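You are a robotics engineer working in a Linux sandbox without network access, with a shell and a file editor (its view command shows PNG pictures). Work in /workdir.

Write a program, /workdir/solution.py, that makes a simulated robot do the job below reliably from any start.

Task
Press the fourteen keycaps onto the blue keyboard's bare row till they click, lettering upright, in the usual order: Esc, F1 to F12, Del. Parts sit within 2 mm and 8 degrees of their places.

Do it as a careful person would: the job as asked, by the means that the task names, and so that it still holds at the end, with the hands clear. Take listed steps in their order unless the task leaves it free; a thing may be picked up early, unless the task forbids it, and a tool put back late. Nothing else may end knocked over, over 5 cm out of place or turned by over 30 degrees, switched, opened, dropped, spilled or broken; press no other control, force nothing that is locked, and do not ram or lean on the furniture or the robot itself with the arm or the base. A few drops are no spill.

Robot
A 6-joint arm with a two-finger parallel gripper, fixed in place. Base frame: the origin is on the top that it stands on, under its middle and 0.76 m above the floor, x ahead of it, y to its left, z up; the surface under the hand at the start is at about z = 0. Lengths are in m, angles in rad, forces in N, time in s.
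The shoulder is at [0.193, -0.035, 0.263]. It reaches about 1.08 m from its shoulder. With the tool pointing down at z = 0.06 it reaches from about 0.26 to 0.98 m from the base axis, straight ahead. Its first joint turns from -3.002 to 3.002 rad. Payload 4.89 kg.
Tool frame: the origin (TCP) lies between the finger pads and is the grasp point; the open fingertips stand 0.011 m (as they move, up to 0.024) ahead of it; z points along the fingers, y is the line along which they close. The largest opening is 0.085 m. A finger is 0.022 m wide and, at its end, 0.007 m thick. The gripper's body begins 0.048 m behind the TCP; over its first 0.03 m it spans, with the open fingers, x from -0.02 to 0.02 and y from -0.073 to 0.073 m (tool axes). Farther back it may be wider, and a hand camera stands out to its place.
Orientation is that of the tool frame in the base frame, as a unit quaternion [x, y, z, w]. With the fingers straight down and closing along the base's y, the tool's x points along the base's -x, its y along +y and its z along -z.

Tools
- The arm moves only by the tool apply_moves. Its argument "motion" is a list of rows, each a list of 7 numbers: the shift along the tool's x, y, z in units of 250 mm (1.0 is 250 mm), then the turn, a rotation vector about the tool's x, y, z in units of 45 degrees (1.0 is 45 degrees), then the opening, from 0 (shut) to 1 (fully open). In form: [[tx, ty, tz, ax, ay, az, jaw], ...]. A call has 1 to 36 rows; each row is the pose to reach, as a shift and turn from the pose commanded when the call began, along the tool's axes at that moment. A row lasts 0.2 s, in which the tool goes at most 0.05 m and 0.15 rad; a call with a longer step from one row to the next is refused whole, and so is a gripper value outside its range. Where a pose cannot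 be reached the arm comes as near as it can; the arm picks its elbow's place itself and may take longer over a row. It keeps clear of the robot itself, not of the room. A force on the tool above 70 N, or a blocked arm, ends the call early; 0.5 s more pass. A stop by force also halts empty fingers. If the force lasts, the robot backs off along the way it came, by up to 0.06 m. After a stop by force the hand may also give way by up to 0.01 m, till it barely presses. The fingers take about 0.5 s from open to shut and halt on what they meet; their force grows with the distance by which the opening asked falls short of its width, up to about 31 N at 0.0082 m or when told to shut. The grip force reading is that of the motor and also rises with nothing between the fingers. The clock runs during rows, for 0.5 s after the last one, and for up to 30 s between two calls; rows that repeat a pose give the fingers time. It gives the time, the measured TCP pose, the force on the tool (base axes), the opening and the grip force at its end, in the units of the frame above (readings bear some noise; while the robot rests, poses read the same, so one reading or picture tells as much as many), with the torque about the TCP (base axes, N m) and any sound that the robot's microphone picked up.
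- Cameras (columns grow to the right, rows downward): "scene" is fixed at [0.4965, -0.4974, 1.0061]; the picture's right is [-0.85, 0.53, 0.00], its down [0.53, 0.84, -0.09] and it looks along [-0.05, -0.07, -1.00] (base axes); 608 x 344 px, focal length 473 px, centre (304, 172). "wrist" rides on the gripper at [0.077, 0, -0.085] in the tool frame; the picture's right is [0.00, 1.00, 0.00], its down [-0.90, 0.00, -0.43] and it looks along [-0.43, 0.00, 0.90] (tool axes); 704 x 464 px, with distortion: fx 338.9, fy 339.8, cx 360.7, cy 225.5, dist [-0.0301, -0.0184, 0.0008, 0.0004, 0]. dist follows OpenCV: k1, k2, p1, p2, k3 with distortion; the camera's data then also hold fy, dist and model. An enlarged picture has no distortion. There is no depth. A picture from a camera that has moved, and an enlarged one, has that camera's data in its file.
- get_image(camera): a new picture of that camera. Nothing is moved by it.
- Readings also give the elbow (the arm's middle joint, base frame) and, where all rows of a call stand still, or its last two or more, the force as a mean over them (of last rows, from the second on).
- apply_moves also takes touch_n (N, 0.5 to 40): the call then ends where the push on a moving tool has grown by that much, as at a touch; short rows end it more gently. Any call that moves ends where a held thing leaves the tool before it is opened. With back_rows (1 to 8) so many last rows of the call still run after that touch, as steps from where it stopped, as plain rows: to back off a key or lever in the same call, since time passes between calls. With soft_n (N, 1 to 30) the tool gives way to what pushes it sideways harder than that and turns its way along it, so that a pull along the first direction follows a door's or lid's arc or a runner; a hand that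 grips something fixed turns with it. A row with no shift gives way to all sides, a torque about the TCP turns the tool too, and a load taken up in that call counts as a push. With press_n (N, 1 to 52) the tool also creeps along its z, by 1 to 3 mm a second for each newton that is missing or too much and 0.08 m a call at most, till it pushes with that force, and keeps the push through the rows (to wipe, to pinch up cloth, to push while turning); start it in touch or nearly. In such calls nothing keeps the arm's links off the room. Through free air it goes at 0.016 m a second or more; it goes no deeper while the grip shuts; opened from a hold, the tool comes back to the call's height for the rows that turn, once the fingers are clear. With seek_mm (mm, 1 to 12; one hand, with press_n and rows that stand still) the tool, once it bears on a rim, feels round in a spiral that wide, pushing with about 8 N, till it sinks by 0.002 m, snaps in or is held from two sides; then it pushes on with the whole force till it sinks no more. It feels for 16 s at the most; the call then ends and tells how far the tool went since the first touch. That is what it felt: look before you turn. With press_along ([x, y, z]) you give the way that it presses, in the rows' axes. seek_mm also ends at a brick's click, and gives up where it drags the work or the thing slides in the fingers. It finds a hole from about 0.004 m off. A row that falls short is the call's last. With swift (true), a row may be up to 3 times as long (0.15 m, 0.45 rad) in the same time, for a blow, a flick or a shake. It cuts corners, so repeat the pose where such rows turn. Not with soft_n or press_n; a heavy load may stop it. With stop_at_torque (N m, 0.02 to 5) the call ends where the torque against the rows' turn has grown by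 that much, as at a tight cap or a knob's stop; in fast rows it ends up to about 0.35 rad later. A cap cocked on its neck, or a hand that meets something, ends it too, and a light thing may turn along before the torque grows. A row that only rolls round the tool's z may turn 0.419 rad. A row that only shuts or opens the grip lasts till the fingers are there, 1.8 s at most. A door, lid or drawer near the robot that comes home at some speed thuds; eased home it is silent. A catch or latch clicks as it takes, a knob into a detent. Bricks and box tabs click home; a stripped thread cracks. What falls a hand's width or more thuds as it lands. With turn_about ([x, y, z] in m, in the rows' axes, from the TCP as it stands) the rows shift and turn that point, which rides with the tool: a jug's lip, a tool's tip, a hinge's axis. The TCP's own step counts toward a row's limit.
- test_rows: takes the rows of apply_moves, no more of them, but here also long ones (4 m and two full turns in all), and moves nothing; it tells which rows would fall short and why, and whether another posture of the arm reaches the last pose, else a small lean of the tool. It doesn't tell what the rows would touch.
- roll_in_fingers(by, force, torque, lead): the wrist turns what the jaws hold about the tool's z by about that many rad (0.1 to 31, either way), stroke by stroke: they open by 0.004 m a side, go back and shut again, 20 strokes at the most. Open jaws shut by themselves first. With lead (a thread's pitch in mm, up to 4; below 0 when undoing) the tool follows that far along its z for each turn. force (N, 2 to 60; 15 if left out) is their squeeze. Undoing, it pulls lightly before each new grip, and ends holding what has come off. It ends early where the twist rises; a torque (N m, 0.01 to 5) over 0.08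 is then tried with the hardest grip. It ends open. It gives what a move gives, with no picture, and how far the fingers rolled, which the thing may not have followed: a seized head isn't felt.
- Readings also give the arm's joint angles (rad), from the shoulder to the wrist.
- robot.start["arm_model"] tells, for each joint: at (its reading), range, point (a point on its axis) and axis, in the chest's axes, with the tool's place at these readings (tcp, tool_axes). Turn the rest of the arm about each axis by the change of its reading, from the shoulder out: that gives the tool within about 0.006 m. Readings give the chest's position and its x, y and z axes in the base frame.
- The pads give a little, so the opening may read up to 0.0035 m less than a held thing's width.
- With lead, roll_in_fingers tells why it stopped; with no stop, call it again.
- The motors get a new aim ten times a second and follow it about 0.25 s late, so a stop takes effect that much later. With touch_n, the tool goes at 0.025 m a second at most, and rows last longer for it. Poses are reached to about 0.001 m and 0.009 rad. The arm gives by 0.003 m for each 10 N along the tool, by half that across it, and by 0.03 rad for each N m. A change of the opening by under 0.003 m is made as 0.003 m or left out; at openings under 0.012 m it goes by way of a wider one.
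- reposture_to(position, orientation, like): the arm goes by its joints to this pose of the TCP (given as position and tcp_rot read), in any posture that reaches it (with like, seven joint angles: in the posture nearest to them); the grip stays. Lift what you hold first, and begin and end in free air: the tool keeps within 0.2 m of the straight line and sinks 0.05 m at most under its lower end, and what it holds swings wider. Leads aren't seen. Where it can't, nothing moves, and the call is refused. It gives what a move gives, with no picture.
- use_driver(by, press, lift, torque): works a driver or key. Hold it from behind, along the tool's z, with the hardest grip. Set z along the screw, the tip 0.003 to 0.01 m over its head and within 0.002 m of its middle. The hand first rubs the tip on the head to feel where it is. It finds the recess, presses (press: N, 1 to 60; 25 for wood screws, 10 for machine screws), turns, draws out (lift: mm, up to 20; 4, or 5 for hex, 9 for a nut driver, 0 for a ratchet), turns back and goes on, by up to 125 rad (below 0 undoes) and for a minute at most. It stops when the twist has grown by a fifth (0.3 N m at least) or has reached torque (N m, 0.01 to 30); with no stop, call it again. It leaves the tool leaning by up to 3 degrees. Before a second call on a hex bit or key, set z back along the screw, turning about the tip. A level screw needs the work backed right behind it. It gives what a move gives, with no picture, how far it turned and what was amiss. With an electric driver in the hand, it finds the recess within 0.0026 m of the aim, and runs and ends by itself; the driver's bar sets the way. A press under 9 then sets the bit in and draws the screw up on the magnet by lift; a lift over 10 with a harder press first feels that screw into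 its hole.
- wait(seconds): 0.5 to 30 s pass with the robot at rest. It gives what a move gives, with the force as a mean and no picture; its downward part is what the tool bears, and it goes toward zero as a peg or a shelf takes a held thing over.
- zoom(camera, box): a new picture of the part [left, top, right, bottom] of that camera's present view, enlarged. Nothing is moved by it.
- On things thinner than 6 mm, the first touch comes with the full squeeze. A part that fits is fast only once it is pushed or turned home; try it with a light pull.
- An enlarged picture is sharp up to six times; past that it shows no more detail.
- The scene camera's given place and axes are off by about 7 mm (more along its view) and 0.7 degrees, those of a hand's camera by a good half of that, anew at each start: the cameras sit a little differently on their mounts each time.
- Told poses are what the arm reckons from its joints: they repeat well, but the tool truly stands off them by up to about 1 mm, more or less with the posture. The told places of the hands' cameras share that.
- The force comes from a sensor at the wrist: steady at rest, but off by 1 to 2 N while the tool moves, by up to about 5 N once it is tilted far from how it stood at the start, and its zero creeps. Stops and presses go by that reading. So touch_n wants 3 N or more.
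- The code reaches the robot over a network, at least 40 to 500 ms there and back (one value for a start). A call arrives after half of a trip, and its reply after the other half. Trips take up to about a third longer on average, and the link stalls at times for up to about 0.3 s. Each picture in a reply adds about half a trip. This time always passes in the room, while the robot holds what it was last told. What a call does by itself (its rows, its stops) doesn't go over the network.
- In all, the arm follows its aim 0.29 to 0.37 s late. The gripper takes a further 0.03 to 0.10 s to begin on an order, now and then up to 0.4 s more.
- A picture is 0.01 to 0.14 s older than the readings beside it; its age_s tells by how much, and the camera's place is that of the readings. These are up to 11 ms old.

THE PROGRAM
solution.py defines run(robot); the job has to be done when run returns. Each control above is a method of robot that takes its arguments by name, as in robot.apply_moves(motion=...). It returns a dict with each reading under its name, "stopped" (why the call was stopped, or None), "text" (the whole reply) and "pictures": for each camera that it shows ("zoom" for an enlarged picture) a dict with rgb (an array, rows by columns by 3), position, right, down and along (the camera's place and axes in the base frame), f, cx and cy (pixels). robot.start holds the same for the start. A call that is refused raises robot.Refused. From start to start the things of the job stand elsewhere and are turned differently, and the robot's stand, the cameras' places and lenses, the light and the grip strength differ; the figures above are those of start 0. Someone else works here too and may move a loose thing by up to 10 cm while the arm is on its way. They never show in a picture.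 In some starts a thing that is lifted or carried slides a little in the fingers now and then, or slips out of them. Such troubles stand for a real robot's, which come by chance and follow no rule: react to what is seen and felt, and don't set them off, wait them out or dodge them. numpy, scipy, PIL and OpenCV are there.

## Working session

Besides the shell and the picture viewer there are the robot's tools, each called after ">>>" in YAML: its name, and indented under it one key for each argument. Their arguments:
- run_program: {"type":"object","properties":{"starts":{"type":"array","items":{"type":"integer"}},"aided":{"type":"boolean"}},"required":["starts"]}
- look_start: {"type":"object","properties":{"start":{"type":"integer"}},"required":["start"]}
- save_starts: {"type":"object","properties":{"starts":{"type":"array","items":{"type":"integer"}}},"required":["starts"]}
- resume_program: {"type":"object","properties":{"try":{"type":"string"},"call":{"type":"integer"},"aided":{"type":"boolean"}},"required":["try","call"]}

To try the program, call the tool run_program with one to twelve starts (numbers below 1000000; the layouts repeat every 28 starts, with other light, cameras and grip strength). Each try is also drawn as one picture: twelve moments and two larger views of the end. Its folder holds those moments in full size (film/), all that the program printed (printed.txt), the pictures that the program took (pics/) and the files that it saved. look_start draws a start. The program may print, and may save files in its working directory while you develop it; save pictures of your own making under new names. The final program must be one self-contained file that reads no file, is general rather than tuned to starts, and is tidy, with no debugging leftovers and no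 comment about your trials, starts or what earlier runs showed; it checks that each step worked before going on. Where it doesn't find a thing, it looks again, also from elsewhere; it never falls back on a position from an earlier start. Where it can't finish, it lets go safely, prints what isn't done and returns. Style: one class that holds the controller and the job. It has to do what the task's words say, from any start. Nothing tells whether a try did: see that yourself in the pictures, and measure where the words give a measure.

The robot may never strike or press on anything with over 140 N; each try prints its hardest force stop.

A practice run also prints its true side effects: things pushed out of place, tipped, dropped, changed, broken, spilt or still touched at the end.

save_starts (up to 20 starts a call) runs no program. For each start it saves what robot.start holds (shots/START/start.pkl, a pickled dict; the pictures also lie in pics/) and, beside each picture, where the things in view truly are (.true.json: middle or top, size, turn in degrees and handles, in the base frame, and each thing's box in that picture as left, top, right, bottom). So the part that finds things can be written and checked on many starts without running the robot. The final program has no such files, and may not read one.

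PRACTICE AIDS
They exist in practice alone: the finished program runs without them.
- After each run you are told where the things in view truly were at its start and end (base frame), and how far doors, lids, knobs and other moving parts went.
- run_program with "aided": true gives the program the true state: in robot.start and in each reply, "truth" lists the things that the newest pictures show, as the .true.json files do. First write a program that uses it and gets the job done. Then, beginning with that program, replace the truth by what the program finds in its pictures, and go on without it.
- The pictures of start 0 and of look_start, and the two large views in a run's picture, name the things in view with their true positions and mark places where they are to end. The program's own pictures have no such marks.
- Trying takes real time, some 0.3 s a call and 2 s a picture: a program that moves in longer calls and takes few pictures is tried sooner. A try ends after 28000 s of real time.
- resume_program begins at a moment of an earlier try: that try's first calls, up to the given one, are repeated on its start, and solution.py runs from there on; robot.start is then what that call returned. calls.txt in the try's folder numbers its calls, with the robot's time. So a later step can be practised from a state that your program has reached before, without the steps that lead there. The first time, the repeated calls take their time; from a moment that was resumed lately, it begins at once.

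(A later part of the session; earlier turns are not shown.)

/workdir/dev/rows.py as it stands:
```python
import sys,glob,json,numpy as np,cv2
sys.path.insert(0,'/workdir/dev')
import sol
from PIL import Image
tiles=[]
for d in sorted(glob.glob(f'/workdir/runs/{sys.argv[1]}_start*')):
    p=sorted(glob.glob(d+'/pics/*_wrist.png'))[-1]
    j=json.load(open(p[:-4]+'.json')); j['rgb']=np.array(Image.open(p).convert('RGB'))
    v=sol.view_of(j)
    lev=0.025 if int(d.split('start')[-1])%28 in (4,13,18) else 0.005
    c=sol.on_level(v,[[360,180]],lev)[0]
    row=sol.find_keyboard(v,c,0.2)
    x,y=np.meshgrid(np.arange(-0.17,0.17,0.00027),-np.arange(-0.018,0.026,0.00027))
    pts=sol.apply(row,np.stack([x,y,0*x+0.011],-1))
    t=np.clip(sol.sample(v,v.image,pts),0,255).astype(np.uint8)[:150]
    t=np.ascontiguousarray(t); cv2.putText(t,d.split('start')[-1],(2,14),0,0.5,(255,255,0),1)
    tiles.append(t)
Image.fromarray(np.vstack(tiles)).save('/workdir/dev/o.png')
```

View /workdir/dev/o.png

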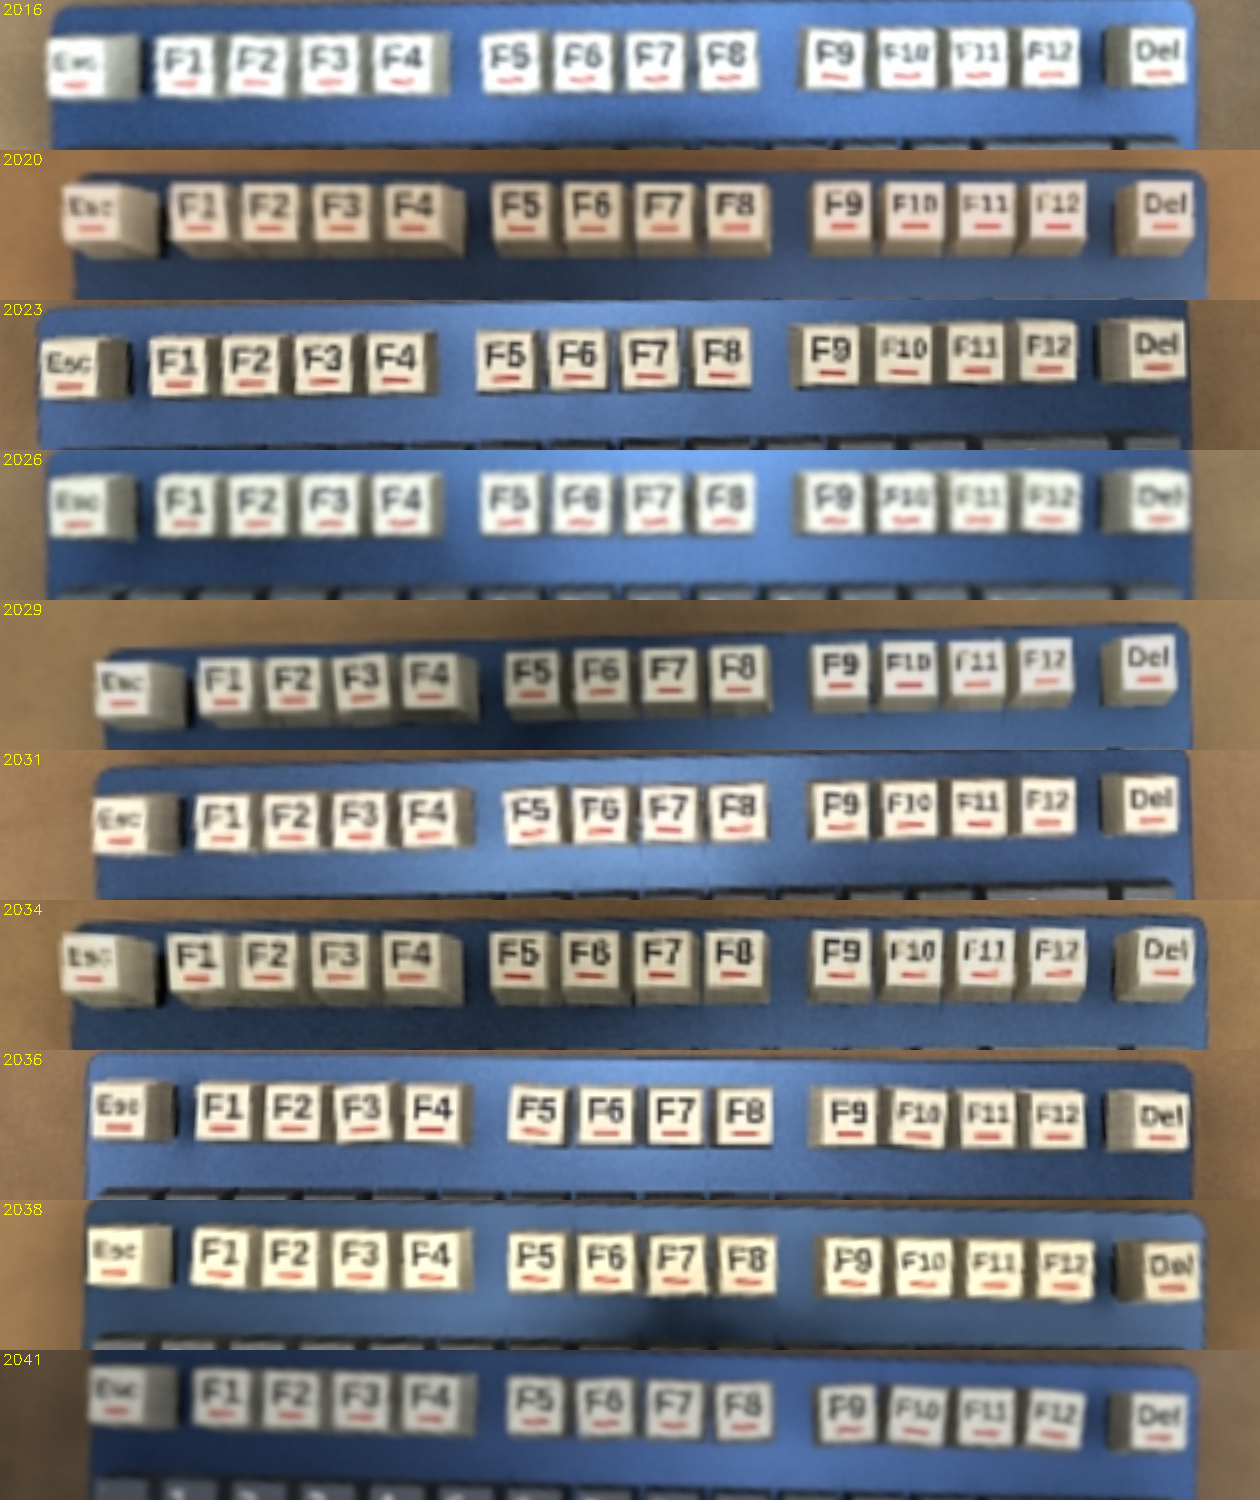

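>>> run_program:
  starts: [2045,2046,2047,2049,2050,2052,2053,2055,2056]
  aided: false

```text
start 2045: the program ran to its end; ended at 877 s after 496 calls; force stops 0; side effects: none; picture: runs/060_start2045/film.png
truly, at the start (base frame, m): blue keyboard middle [0.802, -0.325, -0.003], turned -14.0 degrees; keycap middle [0.893, -0.027, -0.01], turned -101.0 degrees; keycap middle [0.933, -0.125, -0.011], turned -108.0 degrees; keycap middle [0.949, -0.021, -0.01], turned -3.0 degrees; keycap middle [0.99, 0.062, -0.014], turned 91.0 degrees; keycap middle [0.641, -0.029, -0.01], turned -105.0 degrees; keycap middle [0.633, 0.082, -0.014], turned 107.0 degrees; keycap middle [1.026, -0.168, -0.014], turned -108.0 degrees; keycap middle [0.852, -0.063, -0.01], turned 95.0 degrees; keycap middle [0.729, 0.079, -0.014], turned -154.0 degrees; keycap middle [0.586, 0.071, -0.014], turned 173.0 degrees; keycap middle [0.961, -0.186, -0.014], turned -129.0 degrees; keycap middle [0.619, -0.15, -0.014], turned 59.0 degrees; keycap middle [0.985, -0.003, -0.01], turned -95.0 degrees; keycap middle [0.762, 0.028, -0.01], turned 18.0 degrees
truly, at the end (base frame, m): blue keyboard middle [0.802, -0.325, -0.003], turned -14.0 degrees; keycap middle [0.676, -0.238, 0.01], turned -14.0 degrees; keycap middle [0.704, -0.245, 0.01], turned -12.0 degrees; keycap middle [0.722, -0.249, 0.01], turned -14.0 degrees; keycap middle [0.741, -0.254, 0.01], turned -13.0 degrees; keycap middle [0.759, -0.258, 0.01], turned -14.0 degrees; keycap middle [0.787, -0.265, 0.01], turned -14.0 degrees; keycap middle [0.806, -0.27, 0.01], turned -14.0 degrees; keycap middle [0.824, -0.274, 0.01], turned -14.0 degrees; keycap middle [0.843, -0.279, 0.01], turned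 -15.0 degrees; keycap middle [0.87, -0.285, 0.01], turned -13.0 degrees; keycap middle [0.889, -0.29, 0.01], turned -14.0 degrees; keycap middle [0.907, -0.294, 0.01], turned -14.0 degrees; keycap middle [0.926, -0.299, 0.01], turned -15.0 degrees; keycap middle [0.954, -0.306, 0.01], turned -18.0 degrees; drying tray middle [0.918, -0.048, -0.016], turned 179.0 degrees
All fourteen caps clicked into place.

start 2046: the program ran to its end; ended at 934 s after 538 calls; force stops 0; side effects: none; picture: runs/060_start2046/film.png
truly, at the start (base frame, m): blue keyboard middle [0.652, 0.291, -0.003], turned 43.0 degrees; keycap middle [0.361, 0.423, -0.014], turned -100.0 degrees; keycap middle [0.64, 0.536, -0.01], turned -82.0 degrees; keycap middle [0.314, 0.406, -0.014], turned -71.0 degrees; keycap middle [0.595, 0.504, -0.01], turned 28.0 degrees; keycap middle [0.767, 0.47, -0.014], turned 140.0 degrees; keycap middle [0.43, 0.503, -0.014], turned -30.0 degrees; keycap middle [0.656, 0.697, -0.014], turned 164.0 degrees; keycap middle [0.502, 0.593, -0.014], turned 150.0 degrees; keycap middle [0.374, 0.31, -0.01], turned 43.0 degrees; keycap middle [0.382, 0.469, -0.014], turned 68.0 degrees; keycap middle [0.461, 0.568, -0.014], turned 79.0 degrees; keycap middle [0.475, 0.41, -0.01], turned -98.0 degrees; keycap middle [0.561, 0.44, -0.01], turned 63.0 degrees; keycap middle [0.41, 0.351, -0.01], turned 165.0 degrees; drying tray middle [0.429, 0.35, -0.016], turned -134.0 degrees
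truly, at the end (base frame, m): blue keyboard middle [0.652, 0.291, -0.003], turned 43.0 degrees; keycap middle [0.511, 0.233, 0.01], turned 44.0 degrees; keycap middle [0.531, 0.253, 0.01], turned 43.0 degrees; keycap middle [0.545, 0.266, 0.01], turned 44.0 degrees; keycap middle [0.559, 0.279, 0.01], turned 43.0 degrees; keycap middle [0.573, 0.292, 0.01], turned 43.0 degrees; keycap middle [0.594, 0.311, 0.01], turned 43.0 degrees; keycap middle [0.608, 0.324, 0.01], turned 43.0 degrees; keycap middle [0.622, 0.337, 0.01], turned 43.0 degrees; keycap middle [0.636, 0.35, 0.01], turned 43.0 degrees; keycap middle [0.657, 0.37, 0.01], turned 43.0 degrees; keycap middle [0.67, 0.383, 0.01], turned 44.0 degrees; keycap middle [0.684, 0.396, 0.01], turned 43.0 degrees; keycap middle [0.698, 0.409, 0.01], turned 43.0 degrees; keycap middle [0.719, 0.429, 0.01], turned 43.0 degrees; drying tray middle [0.429, 0.35, -0.016], turned -134.0 degrees
Del: it slipped out of the fingers
All fourteen caps clicked into place.

start 2047: the program ran to its end; ended at 853 s after 502 calls; force stops 0; side effects: none; picture: runs/060_start2047/film.png
truly, at the start (base frame, m): blue keyboard middle [0.438, -0.8, -0.003], turned 145.0 degrees; keycap middle [0.54, -0.372, -0.014], turned -163.0 degrees; keycap middle [0.476, -0.62, -0.014], turned 111.0 degrees; keycap middle [0.524, -0.484, -0.01], turned 87.0 degrees; keycap middle [0.638, -0.691, -0.01], turned 169.0 degrees; keycap middle [0.684, -0.656, -0.01], turned 102.0 degrees; keycap middle [0.325, -0.553, -0.014], turned 5.0 degrees; keycap middle [0.359, -0.577, -0.014], turned 176.0 degrees; keycap middle [0.656, -0.622, -0.01], turned 151.0 degrees; keycap middle [0.5, -0.349, -0.014], turned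 152.0 degrees; keycap middle [0.792, -0.636, -0.014], turned -179.0 degrees; keycap middle [0.556, -0.719, -0.014], turned 88.0 degrees; keycap middle [0.457, -0.443, -0.01], turned -91.0 degrees; keycap middle [0.633, -0.485, -0.014], turned -126.0 degrees; keycap middle [0.578, -0.406, -0.014], turned -113.0 degrees; drying tray middle [0.506, -0.495, -0.016], turned 135.0 degrees
truly, at the end (base frame, m): blue keyboard middle [0.438, -0.801, -0.003], turned 145.0 degrees; keycap middle [0.525, -0.927, 0.01], turned 145.0 degrees; keycap middle [0.501, -0.91, 0.01], turned 145.0 degrees; keycap middle [0.485, -0.9, 0.01], turned 145.0 degrees; keycap middle [0.47, -0.889, 0.01], turned 145.0 degrees; keycap middle [0.454, -0.878, 0.01], turned 145.0 degrees; keycap middle [0.431, -0.861, 0.01], turned 145.0 degrees; keycap middle [0.415, -0.851, 0.01], turned 145.0 degrees; keycap middle [0.4, -0.84, 0.01], turned 145.0 degrees; keycap middle [0.384, -0.829, 0.01], turned 145.0 degrees; keycap middle [0.36, -0.812, 0.01], turned 145.0 degrees; keycap middle [0.345, -0.802, 0.01], turned 145.0 degrees; keycap middle [0.329, -0.791, 0.01], turned 145.0 degrees; keycap middle [0.314, -0.78, 0.01], turned 143.0 degrees; keycap middle [0.29, -0.763, 0.01], turned 145.0 degrees; drying tray middle [0.672, -0.677, -0.016], turned 139.0 degrees
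All fourteen caps clicked into place.

start 2049: the program ran to its end; ended at 915 s after 538 calls; force stops 0; side effects: none; picture: runs/060_start2049/film.png
truly, at the start (base frame, m): blue keyboard middle [0.347, -0.681, -0.003], turned 133.0 degrees; keycap middle [0.605, -0.52, -0.014], turned -1.0 degrees; keycap middle [0.683, -0.797, -0.014], turned 171.0 degrees; keycap middle [0.683, -0.598, -0.014], turned 0.0 degrees; keycap middle [0.619, -0.791, -0.014], turned -17.0 degrees; keycap middle [0.576, -0.472, -0.014], turned -21.0 degrees; keycap middle [0.468, -0.523, -0.01], turned -74.0 degrees; keycap middle [0.619, -0.856, -0.014], turned -104.0 degrees; keycap middle [0.742, -0.761, -0.014], turned -73.0 degrees; keycap middle [0.464, -0.358, -0.014], turned -8.0 degrees; keycap middle [0.568, -0.606, -0.01], turned 95.0 degrees; keycap middle [0.608, -0.725, -0.01], turned -51.0 degrees; keycap middle [0.506, -0.42, -0.014], turned -76.0 degrees; keycap middle [0.559, -0.508, -0.014], turned -113.0 degrees; keycap middle [0.473, -0.631, -0.014], turned -5.0 degrees; drying tray middle [0.436, -0.495, -0.016], turned 135.0 degrees
truly, at the end (base frame, m): blue keyboard middle [0.347, -0.681, -0.003], turned 133.0 degrees; keycap middle [0.406, -0.822, 0.01], turned 129.0 degrees; keycap middle [0.386, -0.801, 0.01], turned 133.0 degrees; keycap middle [0.373, -0.787, 0.01], turned 130.0 degrees; keycap middle [0.36, -0.773, 0.01], turned 132.0 degrees; keycap middle [0.347, -0.759, 0.01], turned 133.0 degrees; keycap middle [0.327, -0.739, 0.01], turned 134.0 degrees; keycap middle [0.314, -0.725, 0.01], turned 133.0 degrees; keycap middle [0.301, -0.711, 0.01], turned 133.0 degrees; keycap middle [0.288, -0.697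, 0.01], turned 134.0 degrees; keycap middle [0.268, -0.676, 0.01], turned 131.0 degrees; keycap middle [0.255, -0.662, 0.01], turned 133.0 degrees; keycap middle [0.242, -0.649, 0.01], turned 130.0 degrees; keycap middle [0.229, -0.635, 0.01], turned 133.0 degrees; keycap middle [0.21, -0.614, 0.01], turned 133.0 degrees; drying tray middle [0.435, -0.495, -0.016], turned 135.0 degrees
F9: the fingers did not shut on it
F9: it does not lie where it was thought to
All fourteen caps clicked into place.

start 2050: the program ran to its end; ended at 857 s after 487 calls; force stops 0; side effects: none; picture: runs/060_start2050/film.png
truly, at the start (base frame, m): blue keyboard middle [0.759, -0.279, -0.003], turned -159.0 degrees; keycap middle [0.633, -0.072, -0.01], turned 0.0 degrees; keycap middle [0.716, 0.042, -0.014], turned 151.0 degrees; keycap middle [0.679, -0.074, -0.01], turned -39.0 degrees; keycap middle [0.905, -0.065, -0.01], turned 128.0 degrees; keycap middle [0.646, -0.032, -0.01], turned 112.0 degrees; keycap middle [0.832, -0.079, -0.01], turned -110.0 degrees; keycap middle [0.966, -0.03, -0.01], turned 164.0 degrees; keycap middle [0.558, 0.055, -0.014], turned -155.0 degrees; keycap middle [0.786, 0.065, -0.014], turned 125.0 degrees; keycap middle [1.048, 0.011, -0.014], turned 84.0 degrees; keycap middle [0.986, -0.189, -0.014], turned 176.0 degrees; keycap middle [0.667, 0.068, -0.014], turned 92.0 degrees; keycap middle [0.842, 0.067, -0.014], turned -108.0 degrees; keycap middle [0.591, -0.07, -0.01], turned -117.0 degrees; drying tray middle [0.67, -0.043, -0.016], turned 179.0 degrees
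truly, at the end (base frame, m): blue keyboard middle [0.759, -0.279, -0.003], turned -159.0 degrees; keycap middle [0.912, -0.28, 0.01], turned -159.0 degrees; keycap middle [0.885, -0.29, 0.01], turned -162.0 degrees; keycap middle [0.867, -0.297, 0.01], turned -159.0 degrees; keycap middle [0.849, -0.303, 0.01], turned -160.0 degrees; keycap middle [0.832, -0.31, 0.01], turned -160.0 degrees; keycap middle [0.805, -0.32, 0.01], turned -159.0 degrees; keycap middle [0.787, -0.327, 0.01], turned -159.0 degrees; keycap middle [0.769, -0.333, 0.01], turned -159.0 degrees; keycap middle [0.751, -0.34, 0.01], turned -159.0 degrees; keycap middle [0.724, -0.35, 0.01], turned -158.0 degrees; keycap middle [0.707, -0.357, 0.01], turned -160.0 degrees; keycap middle [0.689, -0.364, 0.01], turned -159.0 degrees; keycap middle [0.671, -0.37, 0.01], turned -164.0 degrees; keycap middle [0.644, -0.38, 0.01], turned -160.0 degrees; drying tray middle [0.671, -0.043, -0.016], turned 179.0 degrees
All fourteen caps clicked into place.

start 2052: the program ran to its end; ended at 792 s after 440 calls; force stops 0; side effects: none; picture: runs/060_start2052/film.png
truly, at the start (base frame, m): blue keyboard middle [0.702, 0.38, -0.003], turned 40.0 degrees; keycap middle [0.421, 0.576, -0.014], turned -68.0 degrees; keycap middle [0.497, 0.606, -0.014], turned -167.0 degrees; keycap middle [0.488, 0.434, -0.01], turned 46.0 degrees; keycap middle [0.366, 0.508, -0.014], turned -107.0 degrees; keycap middle [0.52, 0.673, -0.014], turned 53.0 degrees; keycap middle [0.521, 0.5, -0.01], turned 67.0 degrees; keycap middle [0.492, 0.526, -0.01], turned -52.0 degrees; keycap middle [0.685, 0.8, -0.014], turned 142.0 degrees; keycap middle [0.326, 0.463, -0.014], turned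 -134.0 degrees; keycap middle [0.474, 0.642, -0.014], turned -78.0 degrees; keycap middle [0.711, 0.656, -0.01], turned -20.0 degrees; keycap middle [0.397, 0.445, -0.01], turned -20.0 degrees; keycap middle [0.688, 0.533, -0.014], turned 2.0 degrees; keycap middle [0.608, 0.464, -0.014], turned 108.0 degrees; drying tray middle [0.463, 0.459, -0.016], turned -138.0 degrees
truly, at the end (base frame, m): blue keyboard middle [0.702, 0.38, -0.003], turned 40.0 degrees; keycap middle [0.558, 0.329, 0.01], turned 40.0 degrees; keycap middle [0.579, 0.348, 0.01], turned 40.0 degrees; keycap middle [0.594, 0.36, 0.01], turned 40.0 degrees; keycap middle [0.608, 0.372, 0.01], turned 40.0 degrees; keycap middle [0.623, 0.384, 0.01], turned 40.0 degrees; keycap middle [0.645, 0.403, 0.01], turned 40.0 degrees; keycap middle [0.659, 0.415, 0.01], turned 40.0 degrees; keycap middle [0.674, 0.428, 0.01], turned 40.0 degrees; keycap middle [0.688, 0.44, 0.01], turned 44.0 degrees; keycap middle [0.71, 0.458, 0.01], turned 40.0 degrees; keycap middle [0.725, 0.471, 0.01], turned 40.0 degrees; keycap middle [0.739, 0.483, 0.01], turned 41.0 degrees; keycap middle [0.754, 0.495, 0.01], turned 40.0 degrees; keycap middle [0.776, 0.514, 0.01], turned 35.0 degrees; drying tray middle [0.463, 0.459, -0.016], turned -138.0 degrees
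All fourteen caps clicked into place.

start 2053: the program ran to its end; ended at 940 s after 503 calls; force stops 0; side effects: none; picture: runs/060_start2053/film.png
truly, at the start (base frame, m): blue keyboard middle [0.664, 0.409, -0.003], turned -142.0 degrees; keycap middle [0.431, 0.39, -0.01], turned -127.0 degrees; keycap middle [0.454, 0.577, -0.014], turned 163.0 degrees; keycap middle [0.334, 0.504, -0.014], turned 111.0 degrees; keycap middle [0.474, 0.63, -0.014], turned -88.0 degrees; keycap middle [0.488, 0.55, -0.01], turned -149.0 degrees; keycap middle [0.551, 0.728, -0.014], turned -127.0 degrees; keycap middle [0.637, 0.66, -0.01], turned 53.0 degrees; keycap middle [0.613, 0.603, -0.01], turned -49.0 degrees; keycap middle [0.855, 0.594, -0.014], turned 38.0 degrees; keycap middle [0.6, 0.749, -0.014], turned -160.0 degrees; keycap middle [0.514, 0.59, -0.014], turned -76.0 degrees; keycap middle [0.481, 0.305, -0.014], turned 9.0 degrees; keycap middle [0.407, 0.551, -0.014], turned -28.0 degrees; keycap middle [0.399, 0.362, -0.014], turned -3.0 degrees; drying tray middle [0.46, 0.471, -0.016], turned -135.0 degrees
truly, at the end (base frame, m): blue keyboard middle [0.664, 0.409, -0.003], turned -142.0 degrees; keycap middle [0.81, 0.453, 0.01], turned -142.0 degrees; keycap middle [0.787, 0.436, 0.01], turned -142.0 degrees; keycap middle [0.772, 0.424, 0.01], turned -142.0 degrees; keycap middle [0.757, 0.412, 0.01], turned -142.0 degrees; keycap middle [0.742, 0.401, 0.01], turned -142.0 degrees; keycap middle [0.719, 0.383, 0.01], turned -142.0 degrees; keycap middle [0.704, 0.372, 0.01], turned -143.0 degrees; keycap middle [0.689, 0.36, 0.01], turned -141.0 degrees; keycap middle [0.674, 0.348, 0.01], turned -142.0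 degrees; keycap middle [0.652, 0.331, 0.01], turned -142.0 degrees; keycap middle [0.636, 0.319, 0.01], turned -143.0 degrees; keycap middle [0.621, 0.308, 0.01], turned -142.0 degrees; keycap middle [0.606, 0.296, 0.01], turned -142.0 degrees; keycap middle [0.584, 0.279, 0.01], turned -142.0 degrees; drying tray middle [0.47, 0.486, -0.016], turned -134.0 degrees
All fourteen caps clicked into place.

start 2055: the program ran to its end; ended at 841 s after 510 calls; force stops 0; side effects: none; picture: runs/060_start2055/film.png
truly, at the start (base frame, m): blue keyboard middle [0.777, -0.223, -0.003], turned 169.0 degrees; keycap middle [0.683, 0.107, -0.014], turned -76.0 degrees; keycap middle [0.965, -0.015, -0.01], turned -95.0 degrees; keycap middle [0.84, 0.106, -0.014], turned 125.0 degrees; keycap middle [0.735, -0.026, -0.01], turned -77.0 degrees; keycap middle [0.762, 0.118, -0.014], turned -9.0 degrees; keycap middle [0.673, 0.024, -0.01], turned 168.0 degrees; keycap middle [1.099, -0.011, -0.014], turned 5.0 degrees; keycap middle [1.079, -0.193, -0.014], turned -34.0 degrees; keycap middle [0.93, -0.03, -0.01], turned -113.0 degrees; keycap middle [0.909, 0.111, -0.014], turned 68.0 degrees; keycap middle [0.825, -0.032, -0.014], turned -88.0 degrees; keycap middle [0.618, 0.113, -0.014], turned -18.0 degrees; keycap middle [1.103, 0.047, -0.014], turned 124.0 degrees; keycap middle [0.674, -0.011, -0.01], turned 58.0 degrees; bath lid middle [0.24, -0.407, 0.134], turned to -0.0 degrees (shut 0.0, open 105.0)
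truly, at the end (base frame, m): blue keyboard middle [0.778, -0.223, -0.003], turned 169.0 degrees; keycap middle [0.908, -0.303, 0.01], turned 169.0 degrees; keycap middle [0.88, -0.298, 0.01], turned 169.0 degrees; keycap middle [0.861, -0.294, 0.01], turned 169.0 degrees; keycap middle [0.842, -0.291, 0.01], turned 169.0 degrees; keycap middle [0.824, -0.287, 0.01], turned 170.0 degrees; keycap middle [0.795, -0.282, 0.01], turned 169.0 degrees; keycap middle [0.777, -0.278, 0.01], turned 169.0 degrees; keycap middle [0.758, -0.275, 0.01], turned 169.0 degrees; keycap middle [0.739, -0.271, 0.01], turned 169.0 degrees; keycap middle [0.711, -0.266, 0.01], turned 169.0 degrees; keycap middle [0.693, -0.262, 0.01], turned 169.0 degrees; keycap middle [0.674, -0.259, 0.01], turned 169.0 degrees; keycap middle [0.655, -0.255, 0.01], turned 168.0 degrees; keycap middle [0.627, -0.25, 0.01], turned 174.0 degrees; cracked phone middle [0.475, -0.188, 0.004], turned -96.0 degrees
truly, parts that move: bath lid turns from 0 (shut) to 105 (open) degrees: -0 at the start, -0 to -0 on the way, -0 at the end
All fourteen caps clicked into place.

start 2056: the program ran to its end; ended at 871 s after 470 calls; force stops 0; side effects: none; picture: runs/060_start2056/film.png
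truly, at the start (base frame, m): blue keyboard middle [0.873, -0.254, -0.003], turned 161.0 degrees; keycap middle [0.796, -0.004, -0.01], turned -74.0 degrees; keycap middle [1.051, -0.014, -0.01], turned -83.0 degrees; keycap middle [0.644, 0.073, -0.014], turned -149.0 degrees; keycap middle [1.09, 0.007, -0.01], turned 144.0 degrees; keycap middle [0.682, -0.041, -0.01], turned -52.0 degrees; keycap middle [0.731, 0.114, -0.014], turned -29.0 degrees; keycap middle [0.994, -0.041, -0.01], turned -32.0 degrees; keycap middle [1.034, 0.098, -0.014], turned 135.0 degrees; keycap middle [0.753, -0.015, -0.01], turned -27.0 degrees; keycap middle [0.882, 0.107, -0.014], turned -89.0 degrees; keycap middle [0.937, 0.111, -0.014], turned -90.0 degrees; keycap middle [0.727, -0.061, -0.01], turned 178.0 degrees; keycap middle [0.952, -0.038, -0.01], turned 67.0 degrees; keycap middle [0.725, 0.073, -0.014], turned -22.0 degrees; cracked phone middle [0.475, -0.188, 0.004], turned -96.0 degrees
truly, at the end (base frame, m): blue keyboard middle [0.873, -0.254, -0.003], turned 161.0 degrees; keycap middle [0.991, -0.351, 0.01], turned 161.0 degrees; keycap middle [0.964, -0.342, 0.01], turned 161.0 degrees; keycap middle [0.946, -0.336, 0.01], turned 161.0 degrees; keycap middle [0.928, -0.33, 0.01], turned 161.0 degrees; keycap middle [0.91, -0.323, 0.01], turned 161.0 degrees; keycap middle [0.883, -0.314, 0.01], turned 161.0 degrees; keycap middle [0.865, -0.308, 0.01], turned 161.0 degrees; keycap middle [0.847, -0.302, 0.01], turned 161.0 degrees; keycap middle [0.829, -0.296, 0.01], turned 161.0 degrees; keycap middle [0.802, -0.286, 0.01], turned 162.0 degrees; keycap middle [0.784, -0.28, 0.01], turned 164.0 degrees; keycap middle [0.765, -0.274, 0.01], turned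 161.0 degrees; keycap middle [0.747, -0.268, 0.01], turned 161.0 degrees; keycap middle [0.72, -0.259, 0.01], turned 161.0 degrees; drying tray middle [0.753, -0.033, -0.016], turned 177.0 degrees
All fourteen caps clicked into place.
```

>>> run_program:
  starts: [2058,2060,2061,2063,2065,2067,2068,2070,2071]
  aided: false

```text
start 2058: the program ran to its end; ended at 1081 s after 530 calls; force stops 0; side effects: none; picture: runs/061_start2058/film.png
truly, at the start (base frame, m): blue keyboard middle [0.724, 0.368, -0.003], turned -133.0 degrees; keycap middle [0.472, 0.516, -0.01], turned 123.0 degrees; keycap middle [0.6, 0.413, -0.014], turned -52.0 degrees; keycap middle [0.489, 0.472, -0.01], turned -150.0 degrees; keycap middle [0.679, 0.486, -0.014], turned 110.0 degrees; keycap middle [0.681, 0.611, -0.01], turned 74.0 degrees; keycap middle [0.373, 0.433, -0.01], turned -154.0 degrees; keycap middle [0.498, 0.624, -0.014], turned -160.0 degrees; keycap middle [0.558, 0.69, -0.014], turned -43.0 degrees; keycap middle [0.321, 0.498, -0.014], turned -157.0 degrees; keycap middle [0.642, 0.792, -0.014], turned -15.0 degrees; keycap middle [0.387, 0.54, -0.014], turned 93.0 degrees; keycap middle [0.641, 0.646, -0.01], turned -177.0 degrees; keycap middle [0.753, 0.715, -0.01], turned 29.0 degrees; keycap middle [0.522, 0.656, -0.014], turned 7.0 degrees; drying tray middle [0.46, 0.471, -0.016], turned -135.0 degrees
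truly, at the end (base frame, m): blue keyboard middle [0.724, 0.368, -0.003], turned -133.0 degrees; keycap middle [0.861, 0.436, 0.01], turned -133.0 degrees; keycap middle [0.842, 0.415, 0.01], turned -133.0 degrees; keycap middle [0.829, 0.401, 0.01], turned -132.0 degrees; keycap middle [0.816, 0.387, 0.01], turned -133.0 degrees; keycap middle [0.803, 0.373, 0.01], turned -136.0 degrees; keycap middle [0.784, 0.352, 0.01], turned -135.0 degrees; keycap middle [0.771, 0.338, 0.01], turned -133.0 degrees; keycap middle [0.758, 0.324, 0.01], turned -133.0 degrees; keycap middle [0.745, 0.31, 0.01], turned -133.0 degrees; keycap middle [0.725, 0.289, 0.01], turned -135.0 degrees; keycap middle [0.712, 0.276, 0.01], turned -133.0 degrees; keycap middle [0.699, 0.262, 0.01], turned -134.0 degrees; keycap middle [0.686, 0.248, 0.01], turned -133.0 degrees; keycap middle [0.667, 0.227, 0.01], turned -133.0 degrees; drying tray middle [0.685, 0.653, -0.016], turned -143.0 degrees
Esc: the fingers did not shut on it
F6: it slipped out of the fingers
All fourteen caps clicked into place.

start 2060: the program ran to its end; ended at 699 s after 450 calls; force stops 0; side effects: none; picture: runs/061_start2060/film.png
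truly, at the start (base frame, m): blue keyboard middle [0.643, 0.25, -0.003], turned 39.0 degrees; keycap middle [0.428, 0.429, -0.014], turned 70.0 degrees; keycap middle [0.6, 0.503, -0.01], turned -7.0 degrees; keycap middle [0.649, 0.443, -0.014], turned 178.0 degrees; keycap middle [0.635, 0.687, -0.014], turned -66.0 degrees; keycap middle [0.436, 0.249, -0.01], turned -131.0 degrees; keycap middle [0.533, 0.328, -0.01], turned -88.0 degrees; keycap middle [0.488, 0.3, -0.01], turned 133.0 degrees; keycap middle [0.678, 0.476, -0.014], turned -132.0 degrees; keycap middle [0.344, 0.396, -0.014], turned -146.0 degrees; keycap middle [0.804, 0.467, -0.014], turned -123.0 degrees; keycap middle [0.791, 0.566, -0.014], turned 132.0 degrees; keycap middle [0.51, 0.378, -0.01], turned 142.0 degrees; keycap middle [0.487, 0.407, -0.01], turned 35.0 degrees; keycap middle [0.395, 0.311, -0.01], turned 160.0 degrees; cracked phone middle [0.398, 0.062, 0.004], turned -51.0 degrees
truly, at the end (base frame, m): blue keyboard middle [0.643, 0.25, -0.003], turned 39.0 degrees; keycap middle [0.497, 0.204, 0.01], turned 39.0 degrees; keycap middle [0.52, 0.222, 0.01], turned 38.0 degrees; keycap middle [0.534, 0.234, 0.01], turned 38.0 degrees; keycap middle [0.549, 0.245, 0.01], turned 39.0 degrees; keycap middle [0.564, 0.257, 0.01], turned 40.0 degrees; keycap middle [0.587, 0.275, 0.01], turned 39.0 degrees; keycap middle [0.602, 0.287, 0.01], turned 38.0 degrees; keycap middle [0.616, 0.299, 0.01], turned 38.0 degrees; keycap middle [0.631, 0.311, 0.01], turned 39.0 degrees; keycap middle [0.654, 0.329, 0.01], turned 36.0 degrees; keycap middle [0.669, 0.34, 0.01], turned 38.0 degrees; keycap middle [0.683, 0.352, 0.01], turned 38.0 degrees; keycap middle [0.698, 0.364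, 0.01], turned 38.0 degrees; keycap middle [0.721, 0.382, 0.01], turned 39.0 degrees; drying tray middle [0.468, 0.327, -0.016], turned -136.0 degrees
All fourteen caps clicked into place.

start 2061: the program ran to its end; ended at 979 s after 538 calls; force stops 0; side effects: none; picture: runs/061_start2061/film.png
truly, at the start (base frame, m): blue keyboard middle [0.479, -0.76, -0.003], turned -56.0 degrees; keycap middle [0.556, -0.37, -0.014], turned -2.0 degrees; keycap middle [0.651, -0.532, -0.014], turned -120.0 degrees; keycap middle [0.512, -0.354, -0.014], turned -71.0 degrees; keycap middle [0.476, -0.497, -0.01], turned 94.0 degrees; keycap middle [0.506, -0.532, -0.01], turned -178.0 degrees; keycap middle [0.58, -0.424, -0.014], turned 125.0 degrees; keycap middle [0.632, -0.475, -0.014], turned 99.0 degrees; keycap middle [0.816, -0.661, -0.014], turned -105.0 degrees; keycap middle [0.385, -0.448, -0.014], turned 50.0 degrees; keycap middle [0.659, -0.604, -0.01], turned -101.0 degrees; keycap middle [0.703, -0.547, -0.014], turned 79.0 degrees; keycap middle [0.681, -0.498, -0.014], turned -67.0 degrees; keycap middle [0.795, -0.628, -0.014], turned 138.0 degrees; keycap middle [0.576, -0.502, -0.01], turned -122.0 degrees; cleaning swab middle [0.125, -0.316, 0.003], turned 138.0 degrees
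truly, at the end (base frame, m): blue keyboard middle [0.479, -0.761, -0.003], turned -56.0 degrees; keycap middle [0.443, -0.612, 0.01], turned -56.0 degrees; keycap middle [0.459, -0.636, 0.01], turned -56.0 degrees; keycap middle [0.47, -0.651, 0.01], turned -56.0 degrees; keycap middle [0.481, -0.667, 0.01], turned -55.0 degrees; keycap middle [0.492, -0.683, 0.01], turned -57.0 degrees; keycap middle [0.508, -0.706, 0.01], turned -56.0 degrees; keycap middle [0.518, -0.722, 0.01], turned -56.0 degrees; keycap middle [0.529, -0.738, 0.01], turned -56.0 degrees; keycap middle [0.54, -0.753, 0.01], turned -58.0 degrees; keycap middle [0.556, -0.777, 0.01], turned -56.0 degrees; keycap middle [0.567, -0.793, 0.01], turned -56.0 degrees; keycap middle [0.578, -0.808, 0.01], turned -57.0 degrees; keycap middle [0.588, -0.824, 0.01], turned -56.0 degrees; keycap middle [0.604, -0.848, 0.01], turned -56.0 degrees; drying tray middle [0.682, -0.681, -0.016], turned 132.0 degrees
All fourteen caps clicked into place.

start 2063: the program ran to its end; ended at 742 s after 458 calls; force stops 0; side effects: none; picture: runs/061_start2063/film.png
truly, at the start (base frame, m): blue keyboard middle [0.663, 0.435, -0.003], turned -135.0 degrees; keycap middle [0.374, 0.526, -0.014], turned -90.0 degrees; keycap middle [0.678, 0.79, -0.014], turned 180.0 degrees; keycap middle [0.308, 0.466, -0.014], turned 160.0 degrees; keycap middle [0.524, 0.539, -0.01], turned 36.0 degrees; keycap middle [0.828, 0.673, -0.014], turned 117.0 degrees; keycap middle [0.511, 0.287, -0.014], turned 103.0 degrees; keycap middle [0.568, 0.744, -0.014], turned 138.0 degrees; keycap middle [0.617, 0.784, -0.014], turned 175.0 degrees; keycap middle [0.416, 0.578, -0.014], turned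 94.0 degrees; keycap middle [0.624, 0.658, -0.01], turned -31.0 degrees; keycap middle [0.493, 0.662, -0.014], turned -100.0 degrees; keycap middle [0.434, 0.403, -0.01], turned 64.0 degrees; keycap middle [0.553, 0.704, -0.014], turned 89.0 degrees; keycap middle [0.479, 0.515, -0.01], turned -144.0 degrees; cracked phone middle [0.433, 0.168, 0.004], turned -51.0 degrees
truly, at the end (base frame, m): blue keyboard middle [0.663, 0.435, -0.003], turned -135.0 degrees; keycap middle [0.803, 0.497, 0.01], turned -134.0 degrees; keycap middle [0.782, 0.477, 0.01], turned -134.0 degrees; keycap middle [0.769, 0.464, 0.01], turned -135.0 degrees; keycap middle [0.755, 0.45, 0.01], turned -135.0 degrees; keycap middle [0.742, 0.437, 0.01], turned -135.0 degrees; keycap middle [0.722, 0.416, 0.01], turned -134.0 degrees; keycap middle [0.708, 0.403, 0.01], turned -135.0 degrees; keycap middle [0.695, 0.39, 0.01], turned -135.0 degrees; keycap middle [0.681, 0.376, 0.01], turned -135.0 degrees; keycap middle [0.661, 0.356, 0.01], turned -135.0 degrees; keycap middle [0.648, 0.342, 0.01], turned -135.0 degrees; keycap middle [0.634, 0.329, 0.01], turned -135.0 degrees; keycap middle [0.621, 0.315, 0.01], turned -130.0 degrees; keycap middle [0.601, 0.295, 0.01], turned -130.0 degrees; drying tray middle [0.46, 0.471, -0.016], turned -135.0 degrees
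All fourteen caps clicked into place.

start 2065: the program ran to its end; ended at 902 s after 560 calls; force stops 0; side effects: none; picture: runs/061_start2065/film.png
truly, at the start (base frame, m): blue keyboard middle [0.691, 0.313, -0.003], turned -114.0 degrees; keycap middle [0.491, 0.637, -0.014], turned -112.0 degrees; keycap middle [0.672, 0.523, -0.014], turned 163.0 degrees; keycap middle [0.313, 0.445, -0.014], turned 72.0 degrees; keycap middle [0.59, 0.593, -0.01], turned -79.0 degrees; keycap middle [0.809, 0.501, -0.014], turned -94.0 degrees; keycap middle [0.327, 0.494, -0.014], turned -24.0 degrees; keycap middle [0.606, 0.763, -0.014], turned -52.0 degrees; keycap middle [0.563, 0.529, -0.01], turned -54.0 degrees; keycap middle [0.699, 0.727, -0.014], turned 145.0 degrees; keycap middle [0.472, 0.459, -0.01], turned -36.0 degrees; keycap middle [0.619, 0.701, -0.01], turned -139.0 degrees; keycap middle [0.547, 0.705, -0.014], turned -31.0 degrees; keycap middle [0.399, 0.387, -0.01], turned 178.0 degrees; keycap middle [0.382, 0.533, -0.014], turned -67.0 degrees; drying tray middle [0.444, 0.419, -0.016], turned -126.0 degrees
truly, at the end (base frame, m): blue keyboard middle [0.692, 0.313, -0.003], turned -114.0 degrees; keycap middle [0.8, 0.421, 0.01], turned -109.0 degrees; keycap middle [0.788, 0.395, 0.01], turned -116.0 degrees; keycap middle [0.78, 0.377, 0.01], turned -114.0 degrees; keycap middle [0.772, 0.36, 0.01], turned -115.0 degrees; keycap middle [0.765, 0.343, 0.01], turned -117.0 degrees; keycap middle [0.753, 0.316, 0.01], turned -114.0 degrees; keycap middle [0.745, 0.299, 0.01], turned -114.0 degrees; keycap middle [0.737, 0.282, 0.01], turned -115.0 degrees; keycap middle [0.729, 0.264, 0.01], turned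 -114.0 degrees; keycap middle [0.717, 0.238, 0.01], turned -114.0 degrees; keycap middle [0.71, 0.221, 0.01], turned -114.0 degrees; keycap middle [0.702, 0.204, 0.01], turned -114.0 degrees; keycap middle [0.694, 0.186, 0.01], turned -119.0 degrees; keycap middle [0.682, 0.16, 0.01], turned -114.0 degrees; drying tray middle [0.444, 0.419, -0.016], turned -126.0 degrees
F11: it slipped out of the fingers
All fourteen caps clicked into place.

start 2067: the program ran to its end; ended at 871 s after 501 calls; force stops 0; side effects: none; picture: runs/061_start2067/film.png
truly, at the start (base frame, m): blue keyboard middle [0.3, -0.66, -0.003], turned 126.0 degrees; keycap middle [0.381, -0.564, -0.014], turned -134.0 degrees; keycap middle [0.635, -0.762, -0.014], turned 23.0 degrees; keycap middle [0.575, -0.544, -0.01], turned -116.0 degrees; keycap middle [0.667, -0.502, -0.014], turned 30.0 degrees; keycap middle [0.527, -0.717, -0.014], turned 98.0 degrees; keycap middle [0.301, -0.445, -0.014], turned 11.0 degrees; keycap middle [0.739, -0.671, -0.014], turned 68.0 degrees; keycap middle [0.578, -0.418, -0.014], turned 52.0 degrees; keycap middle [0.656, -0.658, -0.01], turned 91.0 degrees; keycap middle [0.497, -0.348, -0.014], turned -104.0 degrees; keycap middle [0.621, -0.443, -0.014], turned -126.0 degrees; keycap middle [0.464, -0.644, -0.014], turned 153.0 degrees; keycap middle [0.716, -0.709, -0.014], turned 102.0 degrees; keycap middle [0.735, -0.582, -0.014], turned -15.0 degrees; drying tray middle [0.436, -0.424, -0.016], turned 135.0 degrees
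truly, at the end (base frame, m): blue keyboard middle [0.3, -0.66, -0.003], turned 126.0 degrees; keycap middle [0.341, -0.807, 0.01], turned 127.0 degrees; keycap middle [0.324, -0.784, 0.01], turned 127.0 degrees; keycap middle [0.313, -0.769, 0.01], turned 127.0 degrees; keycap middle [0.302, -0.753, 0.01], turned 126.0 degrees; keycap middle [0.29, -0.738, 0.01], turned 126.0 degrees; keycap middle [0.273, -0.715, 0.01], turned 126.0 degrees; keycap middle [0.262, -0.7, 0.01], turned 127.0 degrees; keycap middle [0.251, -0.684, 0.01], turned 127.0 degrees; keycap middle [0.239, -0.669, 0.01], turned 127.0 degrees; keycap middle [0.222, -0.646, 0.01], turned 127.0 degrees; keycap middle [0.211, -0.631, 0.01], turned 127.0 degrees; keycap middle [0.2, -0.615, 0.01], turned 127.0 degrees; keycap middle [0.188, -0.6, 0.01], turned 126.0 degrees; keycap middle [0.171, -0.577, 0.01], turned 127.0 degrees; drying tray middle [0.436, -0.424, -0.016], turned 135.0 degrees
F3: the fingers did not shut on it
F3: it does not lie where it was thought to
All fourteen caps clicked into place.

start 2068: the program ran to its end; ended at 768 s after 443 calls; force stops 0; side effects: none; picture: runs/061_start2068/film.png
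truly, at the start (base frame, m): blue keyboard middle [0.78, -0.205, -0.003], turned 180.0 degrees; keycap middle [0.644, 0.063, -0.014], turned -101.0 degrees; keycap middle [0.777, 0.045, -0.014], turned 90.0 degrees; keycap middle [0.898, -0.008, -0.01], turned 120.0 degrees; keycap middle [0.79, 0.083, -0.014], turned -84.0 degrees; keycap middle [0.546, 0.062, -0.014], turned 20.0 degrees; keycap middle [0.744, 0.001, -0.01], turned 110.0 degrees; keycap middle [0.736, -0.332, -0.014], turned 104.0 degrees; keycap middle [0.965, 0.061, -0.014], turned 26.0 degrees; keycap middle [0.857, 0.043, -0.014], turned 49.0 degrees; keycap middle [0.962, -0.07, -0.01], turned 172.0 degrees; keycap middle [0.851, 0.087, -0.014], turned 165.0 degrees; keycap middle [0.629, -0.056, -0.01], turned -66.0 degrees; keycap middle [0.825, -0.061, -0.01], turned -115.0 degrees; keycap middle [0.705, 0.065, -0.014], turned 78.0 degrees; drying tray middle [0.658, -0.042, -0.016], turned 180.0 degrees
truly, at the end (base frame, m): blue keyboard middle [0.78, -0.205, -0.003], turned -180.0 degrees; keycap middle [0.923, -0.259, 0.01], turned 180.0 degrees; keycap middle [0.894, -0.259, 0.01], turned 177.0 degrees; keycap middle [0.875, -0.259, 0.01], turned 180.0 degrees; keycap middle [0.856, -0.259, 0.01], turned 179.0 degrees; keycap middle [0.837, -0.259, 0.01], turned 180.0 degrees; keycap middle [0.809, -0.259, 0.01], turned -180.0 degrees; keycap middle [0.79, -0.259, 0.01], turned 180.0 degrees; keycap middle [0.771, -0.259, 0.01], turned 180.0 degrees; keycap middle [0.752, -0.259, 0.01], turned -179.0 degrees; keycap middle [0.723, -0.26, 0.01], turned 180.0 degrees; keycap middle [0.704, -0.26, 0.01], turned 180.0 degrees; keycap middle [0.685, -0.26, 0.01], turned 180.0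 degrees; keycap middle [0.666, -0.26, 0.01], turned -178.0 degrees; keycap middle [0.637, -0.26, 0.01], turned 179.0 degrees; drying tray middle [0.658, -0.042, -0.016], turned 180.0 degrees
All fourteen caps clicked into place.

start 2070: the program ran to its end; ended at 1256 s after 652 calls; force stops 0; side effects: none; picture: runs/061_start2070/film.png
truly, at the start (base frame, m): blue keyboard middle [0.761, 0.411, -0.003], turned -138.0 degrees; keycap middle [0.462, 0.496, -0.01], turned -111.0 degrees; keycap middle [0.605, 0.586, -0.01], turned -160.0 degrees; keycap middle [0.534, 0.508, -0.01], turned -40.0 degrees; keycap middle [0.592, 0.632, -0.01], turned 45.0 degrees; keycap middle [0.575, 0.744, -0.014], turned 48.0 degrees; keycap middle [0.369, 0.518, -0.014], turned -72.0 degrees; keycap middle [0.833, 0.639, -0.014], turned -143.0 degrees; keycap middle [0.561, 0.427, -0.014], turned 106.0 degrees; keycap middle [0.429, 0.572, -0.014], turned 39.0 degrees; keycap middle [0.535, 0.303, -0.014], turned -69.0 degrees; keycap middle [0.688, 0.549, -0.014], turned 40.0 degrees; keycap middle [0.623, 0.482, -0.014], turned 14.0 degrees; keycap middle [0.765, 0.586, -0.014], turned -84.0 degrees; keycap middle [0.545, 0.606, -0.01], turned 163.0 degrees; cracked phone middle [0.433, 0.168, 0.004], turned -51.0 degrees
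truly, at the end (base frame, m): blue keyboard middle [0.761, 0.411, -0.003], turned -138.0 degrees; keycap middle [0.904, 0.465, 0.01], turned -139.0 degrees; keycap middle [0.883, 0.446, 0.01], turned -138.0 degrees; keycap middle [0.869, 0.434, 0.01], turned -138.0 degrees; keycap middle [0.854, 0.421, 0.01], turned -138.0 degrees; keycap middle [0.84, 0.408, 0.01], turned -140.0 degrees; keycap middle [0.819, 0.389, 0.01], turned -138.0 degrees; keycap middle [0.805, 0.377, 0.01], turned -138.0 degrees; keycap middle [0.79, 0.364, 0.01], turned -139.0 degrees; keycap middle [0.776, 0.351, 0.01], turned -139.0 degrees; keycap middle [0.755, 0.332, 0.01], turned -138.0 degrees; keycap middle [0.741, 0.32, 0.01], turned -140.0 degrees; keycap middle [0.726, 0.307, 0.01], turned -138.0 degrees; keycap middle [0.712, 0.294, 0.01], turned -138.0 degrees; keycap middle [0.691, 0.275, 0.01], turned -139.0 degrees; drying tray middle [0.632, 0.644, -0.016], turned -135.0 degrees
F5: it slipped out of the fingers
F6: the fingers did not shut on it
F6: it does not lie where it was thought to
F11: it slipped out of the fingers
F11: it slipped out of the fingers
All fourteen caps clicked into place.

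start 2071: the program ran to its end; ended at 730 s after 423 calls; force stops 0; side effects: none; picture: runs/061_start2071/film.png
truly, at the start (base frame, m): blue keyboard middle [0.581, 0.327, -0.003], turned -129.0 degrees; keycap middle [0.459, 0.63, -0.014], turned 96.0 degrees; keycap middle [0.636, 0.721, -0.014], turned -124.0 degrees; keycap middle [0.372, 0.533, -0.014], turned -73.0 degrees; keycap middle [0.503, 0.665, -0.014], turned 100.0 degrees; keycap middle [0.326, 0.357, -0.01], turned 54.0 degrees; keycap middle [0.269, 0.408, -0.014], turned -89.0 degrees; keycap middle [0.327, 0.493, -0.014], turned 65.0 degrees; keycap middle [0.61, 0.576, -0.01], turned -137.0 degrees; keycap middle [0.298, 0.443, -0.014], turned 32.0 degrees; keycap middle [0.775, 0.569, -0.014], turned 50.0 degrees; keycap middle [0.733, 0.46, -0.014], turned 164.0 degrees; keycap middle [0.392, 0.362, -0.01], turned -135.0 degrees; keycap middle [0.423, 0.469, -0.01], turned 133.0 degrees; keycap middle [0.433, 0.599, -0.014], turned 86.0 degrees; warming plate middle [0.481, -0.042, 0.025], turned -135.0 degrees
truly, at the end (base frame, m): blue keyboard middle [0.581, 0.327, -0.003], turned -129.0 degrees; keycap middle [0.712, 0.405, 0.01], turned -129.0 degrees; keycap middle [0.694, 0.382, 0.01], turned -129.0 degrees; keycap middle [0.683, 0.367, 0.01], turned -129.0 degrees; keycap middle [0.671, 0.353, 0.01], turned -129.0 degrees; keycap middle [0.659, 0.338, 0.01], turned -129.0 degrees; keycap middle [0.641, 0.315, 0.01], turned -128.0 degrees; keycap middle [0.629, 0.3, 0.01], turned -131.0 degrees; keycap middle [0.617, 0.286, 0.01], turned -129.0 degrees; keycap middle [0.605, 0.271, 0.01], turned -129.0 degrees; keycap middle [0.588, 0.248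, 0.01], turned -128.0 degrees; keycap middle [0.576, 0.233, 0.01], turned -129.0 degrees; keycap middle [0.564, 0.218, 0.01], turned -128.0 degrees; keycap middle [0.552, 0.204, 0.01], turned -129.0 degrees; keycap middle [0.534, 0.181, 0.01], turned -129.0 degrees; drying tray middle [0.389, 0.4, -0.016], turned -135.0 degrees
All fourteen caps clicked into place.
```

```bash
cd /workdir; python3 dev/rows.py 060; cp dev/o.png dev/o2.png; python3 dev/rows.py 061; python3 - <<'EOF'
from PIL import Image
a=Image.open('/workdir/dev/o2.png'); b=Image.open('/workdir/dev/o.png')
im=Image.new('RGB',(a.width,a.height+b.height)); im.paste(a,(0,0)); im.paste(b,(0,a.height))
im.resize((im.width*2//3,im.height*2//3),Image.LANCZOS).save('/workdir/dev/o2.png')
EOF
cmp solution.py runs/061_start2071/solution.py && cmp solution.py runs/059_start2016/solution.py && echo same
for f in runs/059_* runs/060_* runs/061_*; do echo $f $(grep -c slipped $f/printed.txt) $(grep -c "did not shut" $f/printed.txt) $(grep -c "did not stay" $f/printed.txt); done | awk '{s+=$2;m+=$3;d+=$4; if($2)ns++; if($3)nm++} END{print "slips",s,"in",ns,"missed",m,"in",nm,"not stay",d}'
```

```text
same
slips 9 in 7 missed 9 in 9 not stay 1
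```

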